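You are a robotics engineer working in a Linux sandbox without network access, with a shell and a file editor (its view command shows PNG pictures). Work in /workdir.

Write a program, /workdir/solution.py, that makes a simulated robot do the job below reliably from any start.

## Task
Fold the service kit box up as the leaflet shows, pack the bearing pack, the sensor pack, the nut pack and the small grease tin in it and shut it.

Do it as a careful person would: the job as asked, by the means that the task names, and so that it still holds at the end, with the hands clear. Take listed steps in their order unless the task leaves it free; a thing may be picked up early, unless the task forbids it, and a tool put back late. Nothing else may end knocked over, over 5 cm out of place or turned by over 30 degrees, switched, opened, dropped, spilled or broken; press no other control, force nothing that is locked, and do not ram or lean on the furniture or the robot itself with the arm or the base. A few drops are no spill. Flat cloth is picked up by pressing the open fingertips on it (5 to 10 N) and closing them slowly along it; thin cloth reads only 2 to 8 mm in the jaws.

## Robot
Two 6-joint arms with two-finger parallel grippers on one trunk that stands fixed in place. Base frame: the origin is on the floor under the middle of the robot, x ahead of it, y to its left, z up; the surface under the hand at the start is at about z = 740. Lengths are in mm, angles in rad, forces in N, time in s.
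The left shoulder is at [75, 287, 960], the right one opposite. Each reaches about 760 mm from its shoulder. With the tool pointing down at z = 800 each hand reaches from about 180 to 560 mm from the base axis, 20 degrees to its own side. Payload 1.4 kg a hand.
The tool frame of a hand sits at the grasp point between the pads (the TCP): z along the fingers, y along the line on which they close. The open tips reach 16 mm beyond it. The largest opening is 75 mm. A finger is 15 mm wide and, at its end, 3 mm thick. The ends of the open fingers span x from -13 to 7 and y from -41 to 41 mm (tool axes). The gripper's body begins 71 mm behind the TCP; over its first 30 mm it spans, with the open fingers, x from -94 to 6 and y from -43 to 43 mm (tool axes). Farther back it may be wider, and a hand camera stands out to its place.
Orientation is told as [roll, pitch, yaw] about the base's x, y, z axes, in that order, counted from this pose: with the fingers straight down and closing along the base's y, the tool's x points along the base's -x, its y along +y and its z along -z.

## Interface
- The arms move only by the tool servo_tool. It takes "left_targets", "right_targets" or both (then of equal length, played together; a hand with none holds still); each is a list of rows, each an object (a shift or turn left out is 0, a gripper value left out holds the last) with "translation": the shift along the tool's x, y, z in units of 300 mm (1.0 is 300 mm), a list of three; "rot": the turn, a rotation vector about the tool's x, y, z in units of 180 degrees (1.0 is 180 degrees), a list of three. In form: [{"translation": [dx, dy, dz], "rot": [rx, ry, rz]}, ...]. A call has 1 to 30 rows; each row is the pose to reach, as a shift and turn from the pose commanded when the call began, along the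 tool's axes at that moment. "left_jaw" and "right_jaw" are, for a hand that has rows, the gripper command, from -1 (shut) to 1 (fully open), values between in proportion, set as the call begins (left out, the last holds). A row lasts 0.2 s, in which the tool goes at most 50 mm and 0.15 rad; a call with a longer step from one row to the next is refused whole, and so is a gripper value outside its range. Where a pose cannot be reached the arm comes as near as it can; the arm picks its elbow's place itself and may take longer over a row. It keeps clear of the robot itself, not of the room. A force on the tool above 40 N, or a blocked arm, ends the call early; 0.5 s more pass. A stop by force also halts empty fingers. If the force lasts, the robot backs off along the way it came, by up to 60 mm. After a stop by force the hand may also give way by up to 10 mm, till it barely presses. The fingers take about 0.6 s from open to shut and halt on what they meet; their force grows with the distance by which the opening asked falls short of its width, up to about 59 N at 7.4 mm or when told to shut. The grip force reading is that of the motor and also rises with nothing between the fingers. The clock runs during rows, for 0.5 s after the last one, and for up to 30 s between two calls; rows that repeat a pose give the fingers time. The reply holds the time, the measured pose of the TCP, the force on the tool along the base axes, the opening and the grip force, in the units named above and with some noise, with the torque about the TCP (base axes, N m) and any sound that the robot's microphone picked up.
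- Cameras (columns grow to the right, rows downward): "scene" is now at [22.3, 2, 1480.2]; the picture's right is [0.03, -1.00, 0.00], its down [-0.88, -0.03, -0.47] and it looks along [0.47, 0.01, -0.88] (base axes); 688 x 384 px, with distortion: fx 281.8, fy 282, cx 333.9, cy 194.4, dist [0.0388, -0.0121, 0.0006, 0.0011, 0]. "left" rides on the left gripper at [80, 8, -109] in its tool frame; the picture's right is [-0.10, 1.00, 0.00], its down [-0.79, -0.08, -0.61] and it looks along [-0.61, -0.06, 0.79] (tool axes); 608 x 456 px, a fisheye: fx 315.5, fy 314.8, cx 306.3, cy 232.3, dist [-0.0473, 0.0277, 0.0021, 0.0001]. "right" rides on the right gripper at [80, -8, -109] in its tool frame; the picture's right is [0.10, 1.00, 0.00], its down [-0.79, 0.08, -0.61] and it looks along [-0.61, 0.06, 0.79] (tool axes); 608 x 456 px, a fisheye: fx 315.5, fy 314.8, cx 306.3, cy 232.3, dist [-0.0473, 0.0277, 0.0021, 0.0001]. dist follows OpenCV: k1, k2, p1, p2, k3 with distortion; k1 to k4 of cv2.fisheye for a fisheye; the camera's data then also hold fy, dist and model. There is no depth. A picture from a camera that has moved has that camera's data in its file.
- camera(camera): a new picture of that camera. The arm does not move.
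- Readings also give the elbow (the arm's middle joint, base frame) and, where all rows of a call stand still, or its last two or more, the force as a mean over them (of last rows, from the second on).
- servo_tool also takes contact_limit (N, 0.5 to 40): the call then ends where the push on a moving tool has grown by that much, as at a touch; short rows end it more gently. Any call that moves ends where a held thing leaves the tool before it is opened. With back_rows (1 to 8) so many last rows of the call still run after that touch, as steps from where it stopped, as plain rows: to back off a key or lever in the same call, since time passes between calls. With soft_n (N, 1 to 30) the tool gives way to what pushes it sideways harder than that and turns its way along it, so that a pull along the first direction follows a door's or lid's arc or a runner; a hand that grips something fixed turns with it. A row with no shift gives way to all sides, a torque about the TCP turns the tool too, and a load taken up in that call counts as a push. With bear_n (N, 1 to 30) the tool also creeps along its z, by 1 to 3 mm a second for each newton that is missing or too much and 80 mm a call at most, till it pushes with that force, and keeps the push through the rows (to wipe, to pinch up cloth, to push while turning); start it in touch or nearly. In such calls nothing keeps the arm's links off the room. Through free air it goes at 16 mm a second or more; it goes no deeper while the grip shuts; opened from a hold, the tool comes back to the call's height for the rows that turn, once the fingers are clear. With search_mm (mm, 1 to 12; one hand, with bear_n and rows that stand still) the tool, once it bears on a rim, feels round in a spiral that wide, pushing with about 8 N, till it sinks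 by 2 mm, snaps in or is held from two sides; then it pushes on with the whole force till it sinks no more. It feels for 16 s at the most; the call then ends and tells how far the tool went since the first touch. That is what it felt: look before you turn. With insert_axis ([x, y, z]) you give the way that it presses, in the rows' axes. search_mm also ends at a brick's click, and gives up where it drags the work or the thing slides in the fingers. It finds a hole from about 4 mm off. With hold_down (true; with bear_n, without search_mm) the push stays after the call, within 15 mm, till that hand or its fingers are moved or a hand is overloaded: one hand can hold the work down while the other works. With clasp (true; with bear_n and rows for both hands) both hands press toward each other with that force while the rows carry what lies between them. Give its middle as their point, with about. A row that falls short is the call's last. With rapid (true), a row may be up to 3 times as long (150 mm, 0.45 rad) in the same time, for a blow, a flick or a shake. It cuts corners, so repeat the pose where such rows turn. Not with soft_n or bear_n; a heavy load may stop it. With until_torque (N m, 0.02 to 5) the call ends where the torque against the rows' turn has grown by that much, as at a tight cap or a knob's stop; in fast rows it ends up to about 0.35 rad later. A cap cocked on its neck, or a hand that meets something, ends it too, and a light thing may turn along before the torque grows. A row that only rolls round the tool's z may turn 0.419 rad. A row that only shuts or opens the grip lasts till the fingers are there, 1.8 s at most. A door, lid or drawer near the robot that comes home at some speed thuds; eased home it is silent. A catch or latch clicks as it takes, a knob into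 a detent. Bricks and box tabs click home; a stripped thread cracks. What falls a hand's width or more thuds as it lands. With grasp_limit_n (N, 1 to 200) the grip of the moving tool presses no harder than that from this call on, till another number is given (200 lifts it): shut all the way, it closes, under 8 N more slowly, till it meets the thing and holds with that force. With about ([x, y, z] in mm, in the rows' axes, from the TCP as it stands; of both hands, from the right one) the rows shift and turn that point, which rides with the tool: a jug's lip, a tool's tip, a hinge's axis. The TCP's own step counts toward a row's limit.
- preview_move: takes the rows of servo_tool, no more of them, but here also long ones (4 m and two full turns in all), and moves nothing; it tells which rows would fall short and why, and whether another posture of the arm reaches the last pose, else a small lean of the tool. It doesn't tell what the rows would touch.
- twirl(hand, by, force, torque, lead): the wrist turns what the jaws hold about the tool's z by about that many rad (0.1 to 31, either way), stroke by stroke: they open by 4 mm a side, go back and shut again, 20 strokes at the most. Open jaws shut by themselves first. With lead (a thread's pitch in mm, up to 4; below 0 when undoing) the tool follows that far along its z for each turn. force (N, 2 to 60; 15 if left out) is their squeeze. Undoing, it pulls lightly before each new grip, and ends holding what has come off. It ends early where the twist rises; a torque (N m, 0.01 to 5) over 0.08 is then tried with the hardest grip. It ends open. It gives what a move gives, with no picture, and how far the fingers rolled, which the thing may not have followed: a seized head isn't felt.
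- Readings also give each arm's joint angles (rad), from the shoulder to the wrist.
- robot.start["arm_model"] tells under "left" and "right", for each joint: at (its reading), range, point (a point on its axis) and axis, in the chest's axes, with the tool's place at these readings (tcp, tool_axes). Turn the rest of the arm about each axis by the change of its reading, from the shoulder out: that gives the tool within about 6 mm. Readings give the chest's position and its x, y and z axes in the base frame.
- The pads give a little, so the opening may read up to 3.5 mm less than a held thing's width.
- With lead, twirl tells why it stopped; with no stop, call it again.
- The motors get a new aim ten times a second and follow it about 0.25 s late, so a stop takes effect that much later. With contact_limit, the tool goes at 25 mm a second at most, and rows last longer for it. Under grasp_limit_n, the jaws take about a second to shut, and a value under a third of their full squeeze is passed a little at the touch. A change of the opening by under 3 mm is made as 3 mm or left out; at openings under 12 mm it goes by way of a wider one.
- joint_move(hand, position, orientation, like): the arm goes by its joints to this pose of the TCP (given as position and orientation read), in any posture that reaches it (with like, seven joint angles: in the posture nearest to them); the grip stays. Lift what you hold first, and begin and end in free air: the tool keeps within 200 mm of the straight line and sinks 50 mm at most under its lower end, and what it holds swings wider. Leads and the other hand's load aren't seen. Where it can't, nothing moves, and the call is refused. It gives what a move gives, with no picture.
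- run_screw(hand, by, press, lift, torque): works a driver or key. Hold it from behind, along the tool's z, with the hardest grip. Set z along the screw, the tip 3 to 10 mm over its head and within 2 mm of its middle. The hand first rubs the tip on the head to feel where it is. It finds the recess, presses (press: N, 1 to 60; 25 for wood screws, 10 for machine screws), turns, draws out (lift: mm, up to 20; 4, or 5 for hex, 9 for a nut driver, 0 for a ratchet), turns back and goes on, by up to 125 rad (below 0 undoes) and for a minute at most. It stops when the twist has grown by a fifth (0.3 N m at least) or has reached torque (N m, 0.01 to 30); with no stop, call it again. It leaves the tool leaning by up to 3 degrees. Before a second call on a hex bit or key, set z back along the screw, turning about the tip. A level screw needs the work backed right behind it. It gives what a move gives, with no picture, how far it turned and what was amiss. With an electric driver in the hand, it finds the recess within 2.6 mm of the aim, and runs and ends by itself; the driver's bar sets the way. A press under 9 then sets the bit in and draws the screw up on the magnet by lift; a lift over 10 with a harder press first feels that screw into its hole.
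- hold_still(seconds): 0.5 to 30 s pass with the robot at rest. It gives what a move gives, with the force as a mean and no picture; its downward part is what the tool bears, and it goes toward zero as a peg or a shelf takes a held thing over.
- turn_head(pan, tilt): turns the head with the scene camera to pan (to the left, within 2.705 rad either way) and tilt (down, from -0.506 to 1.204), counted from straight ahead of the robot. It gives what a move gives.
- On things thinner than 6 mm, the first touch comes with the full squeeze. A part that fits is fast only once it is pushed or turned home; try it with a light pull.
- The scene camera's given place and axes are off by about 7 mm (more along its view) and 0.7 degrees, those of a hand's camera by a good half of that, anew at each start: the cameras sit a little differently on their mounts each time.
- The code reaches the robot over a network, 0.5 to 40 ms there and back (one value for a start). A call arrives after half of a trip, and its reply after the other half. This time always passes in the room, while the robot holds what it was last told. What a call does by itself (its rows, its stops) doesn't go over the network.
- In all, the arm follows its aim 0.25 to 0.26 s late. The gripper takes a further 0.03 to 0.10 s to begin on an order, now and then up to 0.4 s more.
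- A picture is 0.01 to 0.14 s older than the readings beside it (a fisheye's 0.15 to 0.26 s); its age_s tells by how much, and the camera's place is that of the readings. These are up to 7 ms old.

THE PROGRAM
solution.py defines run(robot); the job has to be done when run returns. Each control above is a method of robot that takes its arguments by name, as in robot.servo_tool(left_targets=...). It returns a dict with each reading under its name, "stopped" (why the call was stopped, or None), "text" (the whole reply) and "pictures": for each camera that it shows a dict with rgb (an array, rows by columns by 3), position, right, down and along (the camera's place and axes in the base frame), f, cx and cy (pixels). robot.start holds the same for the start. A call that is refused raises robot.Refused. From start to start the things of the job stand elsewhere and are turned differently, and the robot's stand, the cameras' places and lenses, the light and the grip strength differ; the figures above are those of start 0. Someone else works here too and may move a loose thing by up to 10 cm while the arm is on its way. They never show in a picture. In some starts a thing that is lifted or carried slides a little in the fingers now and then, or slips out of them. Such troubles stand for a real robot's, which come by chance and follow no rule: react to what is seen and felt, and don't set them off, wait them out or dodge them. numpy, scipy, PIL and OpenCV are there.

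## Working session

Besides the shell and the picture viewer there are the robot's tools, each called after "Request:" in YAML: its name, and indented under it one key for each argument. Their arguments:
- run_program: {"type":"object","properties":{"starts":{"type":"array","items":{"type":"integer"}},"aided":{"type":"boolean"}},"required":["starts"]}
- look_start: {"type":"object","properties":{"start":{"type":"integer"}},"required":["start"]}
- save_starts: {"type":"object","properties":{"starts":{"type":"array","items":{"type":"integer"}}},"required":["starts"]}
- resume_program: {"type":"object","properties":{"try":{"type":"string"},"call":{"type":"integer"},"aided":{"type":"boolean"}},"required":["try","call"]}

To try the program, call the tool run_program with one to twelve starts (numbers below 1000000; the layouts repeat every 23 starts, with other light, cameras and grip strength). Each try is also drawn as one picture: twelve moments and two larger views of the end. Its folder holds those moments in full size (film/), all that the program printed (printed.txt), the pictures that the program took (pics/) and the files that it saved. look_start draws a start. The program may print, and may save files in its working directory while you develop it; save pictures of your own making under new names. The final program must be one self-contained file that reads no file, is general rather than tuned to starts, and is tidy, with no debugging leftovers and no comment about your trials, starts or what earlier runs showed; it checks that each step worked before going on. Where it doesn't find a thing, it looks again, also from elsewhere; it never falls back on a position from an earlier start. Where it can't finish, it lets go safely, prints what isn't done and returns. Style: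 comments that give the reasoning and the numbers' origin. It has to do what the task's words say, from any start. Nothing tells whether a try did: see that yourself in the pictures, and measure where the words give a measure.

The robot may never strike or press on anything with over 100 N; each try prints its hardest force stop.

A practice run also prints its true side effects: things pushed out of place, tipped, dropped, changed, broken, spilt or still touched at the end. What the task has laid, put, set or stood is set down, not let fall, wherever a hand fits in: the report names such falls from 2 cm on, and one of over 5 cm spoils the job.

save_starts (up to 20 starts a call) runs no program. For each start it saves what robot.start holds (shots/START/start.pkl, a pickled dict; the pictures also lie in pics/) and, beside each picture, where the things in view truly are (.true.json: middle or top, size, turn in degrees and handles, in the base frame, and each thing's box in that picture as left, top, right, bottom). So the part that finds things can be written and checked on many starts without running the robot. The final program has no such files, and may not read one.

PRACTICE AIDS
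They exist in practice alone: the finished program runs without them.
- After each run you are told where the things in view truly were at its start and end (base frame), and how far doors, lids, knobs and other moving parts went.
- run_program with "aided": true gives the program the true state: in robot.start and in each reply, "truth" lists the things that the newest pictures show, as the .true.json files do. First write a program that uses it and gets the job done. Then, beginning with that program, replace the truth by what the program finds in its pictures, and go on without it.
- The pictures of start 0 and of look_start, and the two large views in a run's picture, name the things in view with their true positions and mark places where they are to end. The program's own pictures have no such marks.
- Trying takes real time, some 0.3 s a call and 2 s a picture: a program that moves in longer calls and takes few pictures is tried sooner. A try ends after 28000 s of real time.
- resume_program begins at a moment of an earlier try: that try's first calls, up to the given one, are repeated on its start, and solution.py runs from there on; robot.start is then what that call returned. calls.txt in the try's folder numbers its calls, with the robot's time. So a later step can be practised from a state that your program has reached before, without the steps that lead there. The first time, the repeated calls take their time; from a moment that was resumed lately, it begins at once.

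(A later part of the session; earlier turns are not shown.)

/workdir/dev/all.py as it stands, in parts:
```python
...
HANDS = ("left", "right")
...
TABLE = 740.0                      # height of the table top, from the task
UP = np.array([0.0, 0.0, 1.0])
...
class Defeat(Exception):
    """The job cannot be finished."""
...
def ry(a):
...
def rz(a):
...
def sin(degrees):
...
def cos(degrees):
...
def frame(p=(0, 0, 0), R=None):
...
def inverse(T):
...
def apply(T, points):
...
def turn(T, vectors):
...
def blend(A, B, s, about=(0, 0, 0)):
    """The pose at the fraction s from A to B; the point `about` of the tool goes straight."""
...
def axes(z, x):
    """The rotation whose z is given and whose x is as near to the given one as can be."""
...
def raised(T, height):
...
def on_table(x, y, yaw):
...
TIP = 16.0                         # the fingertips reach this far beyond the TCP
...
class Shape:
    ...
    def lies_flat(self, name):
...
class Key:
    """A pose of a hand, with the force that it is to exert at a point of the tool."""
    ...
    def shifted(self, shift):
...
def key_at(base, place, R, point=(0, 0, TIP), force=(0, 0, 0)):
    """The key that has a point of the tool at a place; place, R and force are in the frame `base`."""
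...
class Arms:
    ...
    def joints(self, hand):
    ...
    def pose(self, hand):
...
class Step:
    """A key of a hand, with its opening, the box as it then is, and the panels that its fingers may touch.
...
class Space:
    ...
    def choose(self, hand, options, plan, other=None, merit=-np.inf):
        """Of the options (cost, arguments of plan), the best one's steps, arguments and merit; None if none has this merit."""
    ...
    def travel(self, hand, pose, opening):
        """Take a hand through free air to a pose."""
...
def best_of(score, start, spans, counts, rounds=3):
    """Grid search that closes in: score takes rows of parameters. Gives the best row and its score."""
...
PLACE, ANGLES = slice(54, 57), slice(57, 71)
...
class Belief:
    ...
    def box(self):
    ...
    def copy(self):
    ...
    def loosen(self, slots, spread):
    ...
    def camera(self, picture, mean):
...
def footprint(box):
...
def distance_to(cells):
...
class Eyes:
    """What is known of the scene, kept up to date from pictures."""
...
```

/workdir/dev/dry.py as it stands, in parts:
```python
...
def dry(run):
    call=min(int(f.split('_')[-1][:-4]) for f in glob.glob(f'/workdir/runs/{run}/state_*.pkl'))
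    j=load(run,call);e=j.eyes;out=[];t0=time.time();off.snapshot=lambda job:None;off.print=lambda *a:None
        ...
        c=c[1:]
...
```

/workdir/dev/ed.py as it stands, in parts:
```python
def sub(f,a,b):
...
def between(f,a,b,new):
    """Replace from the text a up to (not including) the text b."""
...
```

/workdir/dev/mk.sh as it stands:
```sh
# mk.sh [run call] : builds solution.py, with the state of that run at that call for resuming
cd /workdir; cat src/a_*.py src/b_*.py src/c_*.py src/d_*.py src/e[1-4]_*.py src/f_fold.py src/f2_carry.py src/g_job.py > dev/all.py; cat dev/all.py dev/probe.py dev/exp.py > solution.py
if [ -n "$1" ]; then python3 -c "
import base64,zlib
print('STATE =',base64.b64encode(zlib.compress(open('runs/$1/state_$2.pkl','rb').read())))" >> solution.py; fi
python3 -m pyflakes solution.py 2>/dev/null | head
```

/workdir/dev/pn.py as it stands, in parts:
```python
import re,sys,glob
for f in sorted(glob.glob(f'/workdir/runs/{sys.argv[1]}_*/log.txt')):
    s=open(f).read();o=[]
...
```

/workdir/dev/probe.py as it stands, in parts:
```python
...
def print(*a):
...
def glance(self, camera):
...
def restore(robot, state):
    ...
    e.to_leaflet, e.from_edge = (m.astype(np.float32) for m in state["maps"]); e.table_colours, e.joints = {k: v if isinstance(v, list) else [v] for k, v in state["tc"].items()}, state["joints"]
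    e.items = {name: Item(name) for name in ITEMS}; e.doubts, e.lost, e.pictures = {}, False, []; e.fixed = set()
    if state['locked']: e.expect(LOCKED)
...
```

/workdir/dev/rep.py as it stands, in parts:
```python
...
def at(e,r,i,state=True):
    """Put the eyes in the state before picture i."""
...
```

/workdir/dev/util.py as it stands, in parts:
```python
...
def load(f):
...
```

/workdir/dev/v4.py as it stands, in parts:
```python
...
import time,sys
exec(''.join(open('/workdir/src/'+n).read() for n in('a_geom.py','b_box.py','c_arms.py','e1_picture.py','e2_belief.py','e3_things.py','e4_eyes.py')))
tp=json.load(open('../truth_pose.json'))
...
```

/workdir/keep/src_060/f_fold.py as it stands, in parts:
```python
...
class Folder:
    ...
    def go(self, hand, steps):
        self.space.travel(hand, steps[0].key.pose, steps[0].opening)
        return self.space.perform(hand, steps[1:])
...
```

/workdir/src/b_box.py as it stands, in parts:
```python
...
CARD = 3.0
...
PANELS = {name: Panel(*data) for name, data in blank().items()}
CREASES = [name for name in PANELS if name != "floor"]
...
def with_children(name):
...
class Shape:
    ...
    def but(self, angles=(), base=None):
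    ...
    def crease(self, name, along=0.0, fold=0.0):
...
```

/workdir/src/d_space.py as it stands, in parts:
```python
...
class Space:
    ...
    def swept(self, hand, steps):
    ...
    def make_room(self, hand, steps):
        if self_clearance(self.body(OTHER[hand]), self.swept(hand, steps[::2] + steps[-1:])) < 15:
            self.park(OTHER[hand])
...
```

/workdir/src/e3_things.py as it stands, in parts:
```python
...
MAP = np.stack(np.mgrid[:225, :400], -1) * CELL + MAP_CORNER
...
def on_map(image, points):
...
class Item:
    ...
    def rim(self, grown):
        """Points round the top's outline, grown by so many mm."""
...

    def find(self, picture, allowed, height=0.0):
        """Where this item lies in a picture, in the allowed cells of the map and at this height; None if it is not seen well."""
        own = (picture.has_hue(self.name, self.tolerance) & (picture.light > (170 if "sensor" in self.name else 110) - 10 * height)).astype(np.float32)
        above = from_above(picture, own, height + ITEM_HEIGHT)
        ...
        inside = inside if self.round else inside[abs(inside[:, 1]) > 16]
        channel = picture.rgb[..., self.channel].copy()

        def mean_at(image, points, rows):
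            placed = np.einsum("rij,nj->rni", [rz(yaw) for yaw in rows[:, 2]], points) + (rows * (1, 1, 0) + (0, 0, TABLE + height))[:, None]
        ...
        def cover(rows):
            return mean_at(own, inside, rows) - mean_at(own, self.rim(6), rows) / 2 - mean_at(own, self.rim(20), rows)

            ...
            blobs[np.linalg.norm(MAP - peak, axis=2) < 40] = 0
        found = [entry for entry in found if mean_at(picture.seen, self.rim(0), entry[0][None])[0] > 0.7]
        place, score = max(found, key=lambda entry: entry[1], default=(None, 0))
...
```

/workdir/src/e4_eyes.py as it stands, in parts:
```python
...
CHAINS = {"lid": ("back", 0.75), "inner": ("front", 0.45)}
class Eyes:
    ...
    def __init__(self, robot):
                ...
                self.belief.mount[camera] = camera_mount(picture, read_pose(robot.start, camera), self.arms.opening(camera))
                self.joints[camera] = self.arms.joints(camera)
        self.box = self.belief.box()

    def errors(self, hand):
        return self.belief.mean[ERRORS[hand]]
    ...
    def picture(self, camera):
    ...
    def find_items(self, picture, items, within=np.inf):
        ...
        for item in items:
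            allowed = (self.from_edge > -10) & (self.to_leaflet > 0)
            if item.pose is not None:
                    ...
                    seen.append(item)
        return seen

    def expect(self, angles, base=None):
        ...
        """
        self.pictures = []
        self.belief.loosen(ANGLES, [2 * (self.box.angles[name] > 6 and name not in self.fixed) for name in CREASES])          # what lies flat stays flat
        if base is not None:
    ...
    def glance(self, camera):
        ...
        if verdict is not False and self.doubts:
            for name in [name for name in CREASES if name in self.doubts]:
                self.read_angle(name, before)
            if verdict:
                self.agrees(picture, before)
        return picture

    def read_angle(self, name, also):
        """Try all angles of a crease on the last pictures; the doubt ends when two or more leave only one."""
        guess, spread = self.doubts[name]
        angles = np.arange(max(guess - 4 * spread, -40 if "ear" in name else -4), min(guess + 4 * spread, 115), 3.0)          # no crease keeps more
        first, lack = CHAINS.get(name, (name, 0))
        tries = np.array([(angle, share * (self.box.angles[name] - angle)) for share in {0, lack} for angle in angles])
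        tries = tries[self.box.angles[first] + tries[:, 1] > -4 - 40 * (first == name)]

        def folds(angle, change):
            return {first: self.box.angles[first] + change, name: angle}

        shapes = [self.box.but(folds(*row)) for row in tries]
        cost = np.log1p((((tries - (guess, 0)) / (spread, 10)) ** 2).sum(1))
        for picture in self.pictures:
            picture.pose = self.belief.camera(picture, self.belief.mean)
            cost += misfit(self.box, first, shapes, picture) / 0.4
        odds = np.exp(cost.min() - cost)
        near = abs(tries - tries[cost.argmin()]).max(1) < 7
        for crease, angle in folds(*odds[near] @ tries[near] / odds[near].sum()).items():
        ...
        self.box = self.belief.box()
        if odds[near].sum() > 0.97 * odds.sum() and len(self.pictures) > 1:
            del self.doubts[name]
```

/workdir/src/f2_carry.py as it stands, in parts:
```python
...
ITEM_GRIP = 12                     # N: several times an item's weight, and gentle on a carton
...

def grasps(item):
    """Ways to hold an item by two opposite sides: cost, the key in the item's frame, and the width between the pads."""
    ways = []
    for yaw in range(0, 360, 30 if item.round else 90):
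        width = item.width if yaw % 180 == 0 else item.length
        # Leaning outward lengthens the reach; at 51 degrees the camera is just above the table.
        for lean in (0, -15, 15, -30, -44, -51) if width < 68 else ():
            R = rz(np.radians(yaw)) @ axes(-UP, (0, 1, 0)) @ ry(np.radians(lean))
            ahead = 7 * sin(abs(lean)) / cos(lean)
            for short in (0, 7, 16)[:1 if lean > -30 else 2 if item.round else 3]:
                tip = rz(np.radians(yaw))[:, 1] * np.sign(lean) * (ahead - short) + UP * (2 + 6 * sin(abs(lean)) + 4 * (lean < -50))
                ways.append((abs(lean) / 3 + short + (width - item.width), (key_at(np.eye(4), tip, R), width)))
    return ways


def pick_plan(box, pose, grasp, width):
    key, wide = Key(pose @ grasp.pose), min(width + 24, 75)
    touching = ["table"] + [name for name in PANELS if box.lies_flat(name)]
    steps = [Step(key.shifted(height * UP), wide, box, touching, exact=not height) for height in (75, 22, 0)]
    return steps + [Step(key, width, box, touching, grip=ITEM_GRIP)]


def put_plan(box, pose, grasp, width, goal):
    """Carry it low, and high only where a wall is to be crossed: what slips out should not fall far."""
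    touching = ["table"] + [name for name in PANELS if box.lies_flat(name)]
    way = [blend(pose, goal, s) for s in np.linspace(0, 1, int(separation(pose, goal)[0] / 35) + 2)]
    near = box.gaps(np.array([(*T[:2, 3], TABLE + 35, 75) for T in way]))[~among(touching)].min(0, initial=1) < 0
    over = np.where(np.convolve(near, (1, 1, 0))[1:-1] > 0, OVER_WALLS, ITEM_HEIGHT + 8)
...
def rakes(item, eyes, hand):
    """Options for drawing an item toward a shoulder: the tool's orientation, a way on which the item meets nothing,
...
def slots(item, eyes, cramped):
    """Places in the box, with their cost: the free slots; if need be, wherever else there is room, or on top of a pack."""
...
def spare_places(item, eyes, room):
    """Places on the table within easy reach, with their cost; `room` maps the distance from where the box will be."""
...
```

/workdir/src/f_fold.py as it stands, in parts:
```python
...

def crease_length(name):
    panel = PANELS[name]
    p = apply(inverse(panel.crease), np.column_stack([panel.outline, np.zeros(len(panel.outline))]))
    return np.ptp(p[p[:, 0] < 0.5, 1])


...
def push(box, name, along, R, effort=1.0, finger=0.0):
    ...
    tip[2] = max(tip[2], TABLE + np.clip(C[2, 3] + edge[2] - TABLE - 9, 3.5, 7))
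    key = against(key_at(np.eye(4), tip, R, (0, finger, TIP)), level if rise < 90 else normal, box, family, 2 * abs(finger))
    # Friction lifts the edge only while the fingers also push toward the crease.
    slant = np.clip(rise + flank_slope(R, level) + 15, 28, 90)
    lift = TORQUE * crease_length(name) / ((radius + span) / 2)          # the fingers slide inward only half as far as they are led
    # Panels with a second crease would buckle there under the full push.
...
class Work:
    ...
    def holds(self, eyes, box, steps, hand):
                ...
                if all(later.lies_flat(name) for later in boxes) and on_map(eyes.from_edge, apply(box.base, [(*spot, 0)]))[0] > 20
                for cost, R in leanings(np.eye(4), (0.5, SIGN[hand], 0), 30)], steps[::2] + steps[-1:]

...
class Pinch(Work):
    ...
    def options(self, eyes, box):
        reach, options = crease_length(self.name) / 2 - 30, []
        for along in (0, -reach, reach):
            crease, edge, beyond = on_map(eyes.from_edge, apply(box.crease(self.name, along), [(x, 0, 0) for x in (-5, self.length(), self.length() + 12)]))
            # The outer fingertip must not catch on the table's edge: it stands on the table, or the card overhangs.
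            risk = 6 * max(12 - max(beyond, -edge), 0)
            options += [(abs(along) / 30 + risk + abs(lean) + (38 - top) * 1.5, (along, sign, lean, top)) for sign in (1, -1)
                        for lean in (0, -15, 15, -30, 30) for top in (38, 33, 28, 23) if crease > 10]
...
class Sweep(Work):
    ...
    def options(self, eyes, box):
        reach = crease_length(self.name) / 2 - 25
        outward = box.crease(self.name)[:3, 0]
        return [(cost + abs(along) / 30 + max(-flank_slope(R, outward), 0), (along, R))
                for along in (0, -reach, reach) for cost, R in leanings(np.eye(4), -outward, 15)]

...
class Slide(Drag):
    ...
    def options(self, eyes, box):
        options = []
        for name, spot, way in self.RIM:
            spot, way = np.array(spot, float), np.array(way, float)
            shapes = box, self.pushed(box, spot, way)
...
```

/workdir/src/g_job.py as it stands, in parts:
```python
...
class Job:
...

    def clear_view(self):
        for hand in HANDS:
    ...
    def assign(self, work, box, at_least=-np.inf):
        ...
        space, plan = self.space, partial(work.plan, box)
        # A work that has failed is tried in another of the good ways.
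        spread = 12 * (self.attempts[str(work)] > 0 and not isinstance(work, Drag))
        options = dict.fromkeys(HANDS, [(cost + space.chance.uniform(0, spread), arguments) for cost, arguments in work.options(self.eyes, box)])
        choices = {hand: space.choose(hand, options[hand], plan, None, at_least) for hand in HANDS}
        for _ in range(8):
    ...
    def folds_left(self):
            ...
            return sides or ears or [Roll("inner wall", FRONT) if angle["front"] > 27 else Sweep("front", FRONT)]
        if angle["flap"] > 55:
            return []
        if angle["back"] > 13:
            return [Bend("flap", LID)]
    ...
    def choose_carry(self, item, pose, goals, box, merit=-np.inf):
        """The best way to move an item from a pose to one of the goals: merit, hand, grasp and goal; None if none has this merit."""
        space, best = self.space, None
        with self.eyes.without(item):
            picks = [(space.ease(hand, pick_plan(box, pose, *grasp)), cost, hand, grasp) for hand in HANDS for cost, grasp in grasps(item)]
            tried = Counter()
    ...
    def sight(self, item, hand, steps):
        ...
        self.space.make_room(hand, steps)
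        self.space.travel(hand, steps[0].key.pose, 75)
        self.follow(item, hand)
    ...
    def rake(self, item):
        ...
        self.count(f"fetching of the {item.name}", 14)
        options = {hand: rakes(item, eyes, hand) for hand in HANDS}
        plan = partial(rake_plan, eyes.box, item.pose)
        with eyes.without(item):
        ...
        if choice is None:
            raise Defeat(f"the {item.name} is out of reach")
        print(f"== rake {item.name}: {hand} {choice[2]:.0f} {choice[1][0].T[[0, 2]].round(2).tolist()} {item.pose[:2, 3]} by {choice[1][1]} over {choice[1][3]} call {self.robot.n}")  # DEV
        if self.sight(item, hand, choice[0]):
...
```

```bash
cd /workdir && python3 dev/st.py "pinch of the wing" 100;  python3 dev/st.py "sweep of the wing" 100
```

```text
46 w-l14[35,1,0,28]x5>1(1) w-l11[35,1,0,28]x5>5(6) w-l5[0,-1,0,28]x4>19(20) w+l40[0,1,0,38]x1>21(21)
47 w-l18[0,-1,0,33]x4>17(18) w+l43[0,1,0,38]x0>20(20)
48 w-l15[0,-1,0,28]x4>14(14) w-l10[-35,-1,0,28]x5>21(23) w+l44[0,1,0,38]x0>20(22)
49 w+l31[35,1,0,38]>20(21) w-l21[0,1,0,33]x5>17(18)
51 w-l17[0,-1,0,28]x0>14(14) w-l20[-35,-1,0,23]x6>19(21) w+l45[0,1,0,38]x0>20(21)
52 w-l25[0,-1,0,33]x2>7(7) w-l18[0,1,0,33]x2>22(23) w+l44[0,1,0,38]>20(21)
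53 w+l33[0,1,0,38]>21(21) w-l21[0,-1,0,33]x3>20(19)
54 w-l18[-35,-1,0,33]x8>16(17) w-l18[0,1,0,28]x8>24(26) w+l29[35,1,0,38]x2>22(22)
55 w+l29[0,-1,0,38]>21(22) w-l8[-35,-1,0,33]>17(18)
56 w+l30[35,1,0,38]>20(21) w-l27[0,1,0,33]>19(18)
57 w-l17[0,-1,0,28]x2>14(14) w-l22[0,-1,0,28]x3>22(23) w+l44[0,1,0,38]x0>20(20)
59 w+l31[35,1,0,38]>20(20) w-l24[0,1,0,33]x2>17(17) w-l27[0,1,0,28]x3>26(27)
46 w-l34[0,[.3,.0,-1.0]]>92(93) w+l24[40,[-.0,-.5,-.9]]>92(92)
47 w-l33[-40,[.3,.0,-1.0]]>92(91) w+l31[0,[-.1,-.2,-1.0]]>92(90)
48 w-l34[0,[.3,.0,-1.0]]>92(92) w+l31[0,[-.1,-.2,-1.0]]>92(91)
49 w-l28[-40,[.3,.0,-1.0]]>94(92) w+l11[0,[.1,-.2,-1.0]]>85(85)
51 w-l33[-40,[.3,.0,-1.0]]>95(95) w+l26[40,[-.1,-.2,-1.0]]>91(91)
52 w-l33[-40,[.3,.0,-1.0]]>92(92) w+l30[40,[-.1,-.2,-1.0]]>89(91)
53 w+l12[-40,[.1,-.2,-1.0]]>35(35) w+l9[40,[.3,.0,-1.0]]>95(95) w-l17[-40,[.0,.0,-1.0]]>80(81) w-l27[-40,[.1,-.2,-1.0]]>94(92)
54 w-r9[40,[.0,.5,-.9]]>27(27) w-l14[-40,[.0,.0,-1.0]]>91(90) w+l7[40,[.2,-.4,-.9]]>90(89)
55 w+l14[-40,[.0,.0,-1.0]]>25(23) w+l8[0,[-.0,-.5,-.9]]>69(67) w+l17[0,[.0,.0,-1.0]]>68(67) w+l18[0,[.0,.0,-1.0]]>86(85) w-l30[0,[.1,-.2,-1.0]]>91(90)
56 w-l29[-40,[.3,.0,-1.0]]>94(92) w+l13[-40,[-.0,-.5,-.9]]>65(65) w+l21[0,[.0,.0,-1.0]]>72(71) w+l19[0,[.0,.0,-1.0]]>77(75) w+l18[-40,[.0,.0,-1.0]]>82(81)
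57 w-l33[-40,[.3,.0,-1.0]]>89(90) w+l31[0,[-.1,-.2,-1.0]]>87(90)
59 w-l33[-40,[.3,.0,-1.0]]>91(91) w+l11[0,[.1,-.2,-1.0]]>87(86)
```

```bash
cd /workdir && cp -r src keep/src_100 && cd dev && cat > _e.py <<'E'
from ed import *
# A: the holding hand leaves room for every step
sub('f_fold.py',"30)], steps[::2] + steps[-1:]","30)], steps")
sub('d_space.py',"self.swept(hand, steps[::2] + steps[-1:])","self.swept(hand, steps)")
# along: where the panel has its full length
sub('f_fold.py','''def crease_length(name):
    panel = PANELS[name]
    p = apply(inverse(panel.crease), np.column_stack([panel.outline, np.zeros(len(panel.outline))]))
    return np.ptp(p[p[:, 0] < 0.5, 1])
''','''def extent(name, far):
    """From where to where a panel's outline runs along its crease, so far from it."""
    panel = PANELS[name]
    p = apply(inverse(panel.crease), np.column_stack([panel.outline, np.zeros(len(panel.outline))]))
    return np.sort(p[abs(p[:, 0] - far) < 0.5, 1])


def edge_spots(name):
    """Places along a crease at which the panel has its full length, with their cost."""
    ends = extent(name, PANELS[name].length)
    return [(5 * abs(share), ends.mean() + share * np.ptp(ends)) for share in (0, -0.32, 0.32)]
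''')
sub('f_fold.py',"TORQUE * crease_length(name) /","TORQUE * np.ptp(extent(name, 0)) /")
sub('f_fold.py','''        reach, options = crease_length(self.name) / 2 - 30, []
        for along in (0, -reach, reach):
''','''        options = []
        for cost, along in edge_spots(self.name):
''')
sub('f_fold.py',"[(abs(along) / 30 + risk +","[(cost + risk +")
sub('f_fold.py','''        reach = crease_length(self.name) / 2 - 25
        outward = box.crease(self.name)[:3, 0]
        return [(cost + abs(along) / 30 + max(-flank_slope(R, outward), 0), (along, R))
                for along in (0, -reach, reach) for cost, R''','''        outward = box.crease(self.name)[:3, 0]
        return [(cost + extra + max(-flank_slope(R, outward), 0), (along, R))
                for extra, along in edge_spots(self.name) for cost, R''')
# B: the rear finger keeps off the table
sub('f_fold.py','''    key = against(key_at(np.eye(4), tip, R, (0, finger, TIP)),''','''    if finger:
        # Open fingers lean only so far that the rear one keeps off the table as well.
        most = np.arcsin(np.clip((tip[2] - TABLE - 7) / abs(2 * finger), 0, 1))
        R = C[:3, :3] @ ry(max(np.arcsin(abs(R[2, 1])) - most, 0) * -1) @ C[:3, :3].T @ R
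    key = against(key_at(np.eye(4), tip, R, (0, finger, TIP)),''')
# C: creases that are in doubt together
between('e4_eyes.py','''            for name in [name for name in CREASES if name in self.doubts]:''','''            if verdict:
''','''            clear = {name: self.read_angle(name, before) for name in CREASES if name in self.doubts}
            # A wrong angle further out could stand in for a crease's own: its doubt lasts as long as theirs.
            self.doubts = {name: doubt for name, doubt in self.doubts.items() if not all(clear.get(other, True) for other in with_children(name))}
''')
between('e4_eyes.py','''    def read_angle(self, name, also):''','''        for picture in self.pictures:
            picture.pose = self.belief.camera(picture, self.belief.mean)
            cost''','''    def read_angle(self, name, also):
        """Try all angles of a crease on the last pictures; True if two or more of them leave only one."""
        guess, spread = self.doubts[name]
        angles = np.arange(max(guess - 4 * spread, -40 if "ear" in name else -4), min(guess + 4 * spread, 115), 3.0)          # no crease keeps more
        first, lack = CHAINS.get(name, (name, 0))
        tries = np.array([(angle, share * (self.box.angles[name] - angle)) for share in {0, lack} for angle in angles])
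        tries = tries[self.box.angles[first] + tries[:, 1] > -4 - 40 * (first == name)]

        def folds(angle, change):
            return {first: self.box.angles[first] + change, name: angle}

        # Creases further out that are in doubt too are tried as last read, as expected, and as they were before the work.
        outer = [other for other in with_children(name)[1:] if other in self.doubts]
        variants = set(zip(*((self.box.angles[other], self.doubts[other][0], self.untouched[other]) for other in outer))) or [()]
        shapes = [self.box.but({**dict(zip(outer, variant)), **folds(*row)}) for variant in variants for row in tries]
        tries = np.tile(tries, (len(variants), 1))
        cost = np.log1p((((tries - (guess, 0)) / (spread, 10)) ** 2).sum(1))
''')
sub('e4_eyes.py','''        if odds[near].sum() > 0.97 * odds.sum() and len(self.pictures) > 1:
            del self.doubts[name]''','''        return odds[near].sum() > 0.97 * odds.sum() and len(self.pictures) > 1''')
sub('e4_eyes.py','''        self.pictures = []
        self.belief.loosen(ANGLES''','''        self.pictures, self.untouched = [], self.box.angles
        self.belief.loosen(ANGLES''')
sub('e4_eyes.py','''                self.joints[camera] = self.arms.joints(camera)
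        self.box = self.belief.box()
''','''                self.joints[camera] = self.arms.joints(camera)
        self.box = self.belief.box()
        self.untouched = self.box.angles
''')
# D: items
between('e4_eyes.py','''            allowed = (self.from_edge > -10) & (self.to_leaflet > 0)''','''        return seen''','''            way = np.zeros(MAP.shape[:2]) if item.pose is None else np.linalg.norm(MAP - item.pose[:2, 3], axis=2)
            allowed = (self.from_edge > 0) & (self.to_leaflet > 0) & (way < within)
            found = item.find(picture, allowed & ~inside, 0) + item.find(picture, allowed & inside, CARD)
            if found:
                # Bits of the leaflet or of the floor can look like the white pack: the nearer to its last place, the likelier.
                item.pose = max(found, key=lambda entry: entry[0] - on_map(way, entry[1][None, :2, 3])[0] / 300)[1]
                item.packed = on_map(inside, item.pose[None, :2, 3])[0] > 0.5
                seen.append(item)
''')
sub('e3_things.py','''    def find(self, picture, allowed, height=0.0):
        """Where this item lies in a picture, in the allowed cells of the map and at this height; None if it is not seen well."""
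''','''    def find(self, picture, allowed, height):
        """Where this item may lie by a picture, in the allowed cells of the map and at this height: scores and poses."""
''')
sub('e3_things.py','''        channel = picture.rgb[..., self.channel].copy()
''','''        channel = picture.rgb[..., self.channel].copy()
        around = np.maximum(own, 0.5 - 0.5 * picture.seen)          # behind a gripper its colour might go on
''')
sub('e3_things.py',"mean_at(own, self.rim(6), rows) / 2 - mean_at(own, self.rim(20), rows)","mean_at(around, self.rim(6), rows) / 2 - mean_at(around, self.rim(20), rows)")
between('e3_things.py','''        found = [entry for entry in found if mean_at(picture.seen''',None,'''        return [(score, raised(on_table(*best_of(contrast, place, (8, 8, 0.3), (9, 9, 9))[0]), height))
                for place, score in found if score > 0.55 and mean_at(picture.seen, self.rim(0), place[None])[0] > 0.7]
''')
E
cat ed.py; sed -n 72,117p ../src/b_box.py
```

```text
def sub(f,a,b):
    f='/workdir/src/'+f if '/' not in f else '/workdir/'+f
    s=open(f).read();assert s.count(a)==1,(f,a,s.count(a));open(f,'w').write(s.replace(a,b))
def between(f,a,b,new):
    """Replace from the text a up to (not including) the text b."""
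    f='/workdir/src/'+f;s=open(f).read();assert s.count(a)==1,(f,a,s.count(a));i=s.index(a);k=s.index(b,i+1) if b else len(s);open(f,'w').write(s[:i]+new+s[k:])
    """For each panel, the motion that takes its points in the flat blank to their place."""
    frames = {"floor": base}
    for name in CREASES:
        panel = PANELS[name]
        fold = frame(R=ry(-np.radians(angles[name])))
        frames[name] = frames[panel.parent] @ panel.crease @ fold @ inverse(panel.crease)
    return frames


class Shape:
    """The box in one pose and state of folding."""

    def __init__(self, base, angles):
        self.base, self.angles = base, dict(angles)
        self.frames = panel_frames(base, angles)
        self.backward = np.array([inverse(self.frames[name]) for name in PANELS])

    def but(self, angles=(), base=None):
        return Shape(self.base if base is None else base, {**self.angles, **dict(angles)})

    def crease(self, name, along=0.0, fold=0.0):
        panel = PANELS[name]
        return self.frames[panel.parent] @ panel.crease @ frame((0, along, 0), ry(-np.radians(fold)))

    def corners(self, name):
        outline = PANELS[name].outline
        return apply(self.frames[name], np.column_stack([outline, np.full(len(outline), CARD / 2)]))

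    def lies_flat(self, name):
        return self.frames[name][2, 2] > cos(7) and self.corners(name)[:, 2].max() < TABLE + 20

    def gaps(self, balls):
        """From each panel (rows, in the order of PANELS) to each ball (columns)."""
        p = balls[:, :3] @ self.backward[:, :3, :3].transpose(0, 2, 1) + self.backward[:, None, :3, 3]
        beside = np.maximum((p[..., :2] @ NORMALS - OFFSETS).max(2), 0)
        return np.hypot(beside, p[..., 2] - CARD / 2) - balls[:, 3] - CARD / 2

    def hits(self, origin, rays, names=PANELS):
        """How far each ray (columns) goes till it meets each of these panels (rows); infinite where it misses."""
        chosen = among(names)
        back, planes = self.backward[chosen], PLANES[chosen]
        room = -(back @ np.append(origin, 1))[:, None] @ planes
        rate = rays.astype(np.float32) @ (back[:, :3, :3].transpose(0, 2, 1) @ planes[:, :3]).astype(np.float32)
        way = room.astype(np.float32) / (rate + 1e-12)
        enter, leave = np.where(rate < 0, way, 0).max(2), np.where(rate < 0, np.inf, way).min(2)
        return np.where(enter < leave, enter, np.inf)
```

```bash
cd /workdir/dev && sed -i 's/ry(max(np.arcsin(abs(R\[2, 1\])) - most, 0) \* -1)/ry(min(most - np.arcsin(abs(R[2, 1])), 0))/' _e.py && cat >> _e.py <<'E'
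# E: askew grasps, and an approach that keeps off the trunk
between('f2_carry.py','def grasps(item):','def put_plan(','''def grasps(item):
    """Ways to hold an item by two opposite sides, with their cost: the key in the item's frame, the width between
    the pads, and the turn that the closing pads give to a pack that they meet askew."""
    ways = []
    for yaw in range(0, 360, 30 if item.round else 90):
        width = item.width if yaw % 180 == 0 else item.length
        # Leaning outward lengthens the reach; at 51 degrees the camera is just above the table.
        for lean in (0, -15, 15, -30, -44, -51) if width < 68 else ():
            R = rz(np.radians(yaw)) @ axes(-UP, (0, 1, 0)) @ ry(np.radians(lean))
            ahead = 7 * sin(abs(lean)) / cos(lean)
            for short in (0, 7, 16)[:1 if lean > -30 else 2 if item.round else 3]:
                tip = rz(np.radians(yaw))[:, 1] * np.sign(lean) * (ahead - short) + UP * (2 + 6 * sin(abs(lean)) + 4 * (lean < -50))
                ways += [(abs(lean) / 3 + short + (width - item.width) + 2 * abs(skew), (key_at(np.eye(4), tip, R), width, frame(R=rz(np.radians(skew)))))
                         for skew in ((0, -16, 16) if width < item.length else (0,))]
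    return ways


def pick_plan(box, pose, grasp, width, skew):
    key, wide = Key(pose @ skew @ grasp.pose), min(width + 24, 75)
    touching = ["table"] + [name for name in PANELS if box.lies_flat(name)]
    # Close to the trunk the hand comes in from ahead, or its wrist would meet the plate that the arms stand on.
    way = np.array([np.clip(300 - pose[0, 3], 0, 40) / 75, 0, 1])
    steps = [Step(key.shifted(shift), wide, box, touching, exact=not shift.any()) for shift in (75 * way, 22 * UP, 0 * UP)]
    return steps + [Step(key, width, box, touching, grip=ITEM_GRIP)]


''')
sub('f2_carry.py',"def put_plan(box, pose, grasp, width, goal):","def put_plan(box, pose, grasp, width, skew, goal):")
sub('f2_carry.py',"way = [blend(pose, goal, s) for","way = [blend(pose @ skew, goal, s) for")
sub('g_job.py',"self.space.travel(hand, steps[0].key.pose, 75)","self.space.travel(hand, steps[0].key.pose, steps[0].opening)")
# a failed way is not repeated for ever
sub('g_job.py','''    def clear_view(self):''','''    def varied(self, options, failed):
        """After a failure the costs are jumbled, so that another of the good ways gets its turn."""
        return [(cost + self.space.chance.uniform(0, 12 * failed), arguments) for cost, arguments in options]

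    def clear_view(self):''')
between('g_job.py','''        # A work that has failed is tried in another''','''        choices = {hand: space.choose(hand, options[hand], plan, None, at_least) for''','''        failed = self.attempts[str(work)] > 0 and not isinstance(work, Drag)
        options = dict.fromkeys(HANDS, self.varied(work.options(self.eyes, box), failed))
''')
sub('g_job.py','''        space, best = self.space, None
''','''        space, best = self.space, None
        options = self.varied(grasps(item), self.attempts[f"carrying of the {item.name}"] > 2)
''')
sub('g_job.py',"for hand in HANDS for cost, grasp in grasps(item)]","for hand in HANDS for cost, grasp in options]")
sub('g_job.py','''        options = {hand: rakes(item, eyes, hand) for hand in HANDS}
''','''        options = {hand: self.varied(rakes(item, eyes, hand), self.attempts[f"fetching of the {item.name}"] > 4) for hand in HANDS}
''')
sub('g_job.py','''            raise Defeat(f"the {item.name} is out of reach")
''','''            # Something else may have been taken for it.
            self.count(f"reaching for the {item.name}", 2)
            return self.find_item(item)
''')
sub('dev/probe.py',"e.fixed = set()","e.fixed = set(); e.untouched = e.box.angles")
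E
python3 _e.py && cd .. && sh dev/mk.sh && cd dev && export OMP_NUM_THREADS=1 OPENBLAS_NUM_THREADS=1; cat > v10.py <<'E'
"""v10.py run:first-last: replay a row of glances, carrying the state on."""
from rep import *
for spec in sys.argv[1:]:
    run,ns=spec.split(':');r=R(run);e=Eyes(r);a,b=map(int,ns.split('-'))
    at(e,r,a-2);e.untouched=e.box.angles
    for n in range(a,b+1):
        L=at(e,r,n-1,n==a);d=dict(e.doubts);t=time.time()
        if e.box.angles['inner']>95: e.fixed=set(LOCKED)
        e.glance(L[0]);print(run,n,L[0],{k:(round(e.box.angles[k]),'?'*(k in e.doubts),round(L[3][k]['now']) if k in L[3] else None) for k in {**d,**e.doubts}},e.last[1].sum(),len(e.last[1]),e.lost,f'{time.time()-t:.1f}s')
E
python3 v10.py 100_start51:89-91 100_start57:92-94 100_start48:115-117 100_start57:118-119; cat > _t.py <<'E'
from why import *
for run,n,name in (('100_start47',667,'nut pack'),('100_start53',694,'nut pack'),('100_start53',739,'nut pack')):
    j=load(run,n);e=j.eyes;it=e.items[name];t=time.time()
    for goals in (slots(it,e,False),spare_places(it,e,distance_to(footprint(e.box))-40)):
        c=j.choose_carry(it,it.pose,goals,e.box);print(run,c and (round(c[0]),c[1],c[2][0].pose[:3,2],c[2][2][1,0],c[3][:2,3]),f'{time.time()-t:.0f}s')
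E
python3 _t.py
```

```text
100_start51 89 right {'back': (15, '?', 31), 'flap': (100, '?', 69)} 74 79 False 0.2s
100_start51 90 left {'back': (21, '', 31), 'flap': (70, '', 69)} 101 104 False 0.3s
100_start51 91 scene {} 116 119 False 0.1s
100_start57 92 right {'back': (19, '?', 31), 'flap': (107, '?', 68)} 79 79 False 0.2s
100_start57 93 left {'back': (22, '?', 31), 'flap': (70, '?', 68)} 57 58 False 0.3s
100_start57 94 scene {'back': (22, '', 31), 'flap': (69, '', 68)} 116 119 False 0.4s
100_start48 115 right {'back': (11, '?', 13), 'lid': (2, '?', -1), 'flap': (61, '?', 69)} 50 70 False 0.5s
100_start48 116 left {'back': (11, '', 13), 'lid': (0, '', -1), 'flap': (59, '', 69)} 76 76 False 1.1s
100_start48 117 scene {} 153 156 False 0.1s
100_start57 118 right {'back': (14, '?', 13), 'lid': (-4, '?', -2), 'flap': (75, '?', 72)} 100 100 False 0.5s
100_start57 119 left {'back': (14, '', 13), 'lid': (-4, '', -2), 'flap': (75, '', 72)} 0 0 False 1.0s
100_start47 (26, 'right', array([ 0.,  0., -1.]), np.float64(0.0), array([361.4,  53.1])) 0s
100_start47 (26, 'right', array([-0. , -0.3, -1. ]), np.float64(0.0), array([ 300., -240.])) 1s
100_start53 None 0s
100_start53 None 0s
100_start53 None 0s
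100_start53 None 0s
```

```bash
cd /workdir/dev && export OMP_NUM_THREADS=1 OPENBLAS_NUM_THREADS=1; cat > _e.py <<'E'
from ed import *
sub('g_job.py','''        if angle["flap"] > 55:
            return []
''','''        # Once items lie on the floor, it can hardly be held down for more folding.
        if angle["flap"] > 55 or any(item.packed for item in self.eyes.items.values()):
            return []
''')
E
python3 _e.py; cat > v11.py <<'E'
"""Item detection over the last pictures of runs: scores of true and false finds."""
from rep import *
import glob,os
for d in sorted(glob.glob(f'/workdir/runs/{sys.argv[1]}_*')):
    run=os.path.basename(d);r=R(run);e=Eyes(r)
    st=pickle.load(open(sorted(glob.glob(d+'/state_*'))[0],'rb'));e.to_leaflet,e.from_edge=(m.astype(np.float32) for m in st['maps']);e.table_colours.update(st['tc'])
    good,bad=[],[]
    for i in range(len(r.log)):
        if i<len(r.log)-30 and i%6: continue
        L=at(e,r,i);p=e.picture(L[0]);base=inverse(e.box.base)
        inside=(abs(MAP@base[:2,:2].T+base[:2,3])<(85,68)).all(2)&(e.box.angles['front']>80)
        for name,item in e.items.items():
            allowed=(e.from_edge>0)&(e.to_leaflet>0)
            for s,T in item.find(p,allowed&~inside,0)+item.find(p,allowed&inside,CARD):
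                near=min(np.linalg.norm(T[:2,3]-r.log[k][3][name]['centre'][:2]) for k in range(max(i-1,0),min(i+2,len(r.log))) if name in r.log[k][3])
                (good if near<45 else bad).append((i+1,L[0][0],name[:3],round(float(s),2),round(near)))
    print(run,len(good),np.percentile([g[3] for g in good],(5,25,50)).round(2),bad,flush=True)
E
cd ..; cat > dev/exp.py <<'E'
STOP_AT = None
E
sh dev/mk.sh 100_start48 768; cd dev; nohup python3 v11.py 100 > /tmp/v11.txt 2>&1 &
```

```text
(no output)
```

Request:
resume_program:
  try: "100_start48"
  call: 768
  aided: true

```text
start 48: the program ran to its end; ended at 1622 s after 98 calls; force stops 0; side effects: none; picture: runs/101_start48/film.png
truly, at the start (base frame, mm): service kit box middle [472.0, 182.0, 741.0], turned -32.0 degrees; bearing pack middle [637.0, -164.0, 749.0], turned -4.0 degrees; service kit box inside top [473.0, 183.0, 743.0], turned -32.0 degrees; sensor pack middle [464.0, -260.0, 749.0], turned 78.0 degrees; nut pack middle [406.0, -94.0, 749.0], turned 171.0 degrees; small grease tin middle [497.0, -92.0, 749.0], turned 0.0 degrees; service kit box left front ear middle [318.0, 156.0, 741.0], turned to -0.0 degrees (shut 90.0, open 0.0); service kit box inner wall middle [388.0, 46.0, 741.0], turned to -0.0 degrees (shut 90.0, open 0.0); service kit box wall top middle [403.0, 70.0, 741.0], turned to -0.0 degrees (shut 90.0, open 0.0); service kit box front wall middle [418.0, 94.0, 741.0], turned to -0.0 degrees (shut 90.0, open 0.0); service kit box left side middle [372.0, 243.0, 741.0], turned to 0.0 degrees (shut 90.0, open 0.0); service kit box right front ear middle [518.0, 33.0, 741.0], turned to -0.0 degrees (shut 90.0, open 0.0); service kit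 box right side middle [572.0, 120.0, 741.0], turned to 0.0 degrees (shut 90.0, open 0.0); service kit box left back ear middle [425.0, 330.0, 741.0], turned to 0.0 degrees (shut 90.0, open 0.0); service kit box back wall middle [525.0, 269.0, 741.0], turned to -0.0 degrees (shut 90.0, open 0.0); service kit box right back ear middle [625.0, 207.0, 741.0], turned to 0.0 degrees (shut 90.0, open 0.0)
truly, at the end (base frame, mm): service kit box middle [404.0, 21.0, 741.0], turned 9.0 degrees; service kit box back wall middle [391.0, 97.0, 767.0], turned to 87.5 degrees (shut 90.0, open 0.0)
truly, parts that move: service kit box left front ear turns from 90 (shut) to 0 (open) degrees: -0 at the start, -27.8 to 149.8 on the way, 89.6 at the end; service kit box inner wall turns from 90 (shut) to 0 (open) degrees: -0 at the start, -0 to 124.6 on the way, 100.5 at the end; service kit box wall top turns from 90 (shut) to 0 (open) degrees: -0 at the start, -0.3 to 80.4 on the way, 78.5 at the end; service kit box front wall turns from 90 (shut) to 0 (open) degrees: -0 at the start, -0.1 to 90.5 on the way, 89.6 at the end; service kit box left side turns from 90 (shut) to 0 (open) degrees: 0 at the start, 0 to 148.3 on the way, 89.7 at the end; service kit box right front ear turns from 90 (shut) to 0 (open) degrees: -0 at the start, -8.9 to 149.7 on the way, 89.6 at the end; service kit box right side turns from 90 (shut) to 0 (open) degrees: 0 at the start, 0 to 138.9 on the way, 89.7 at the end; service kit box left back ear turns from 90 (shut) to 0 (open) degrees: 0 at the start, -28.3 to 150.3 on the way, 89.4 at the end
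DONE
end call 866 1622s real 159s cpu 3s
```

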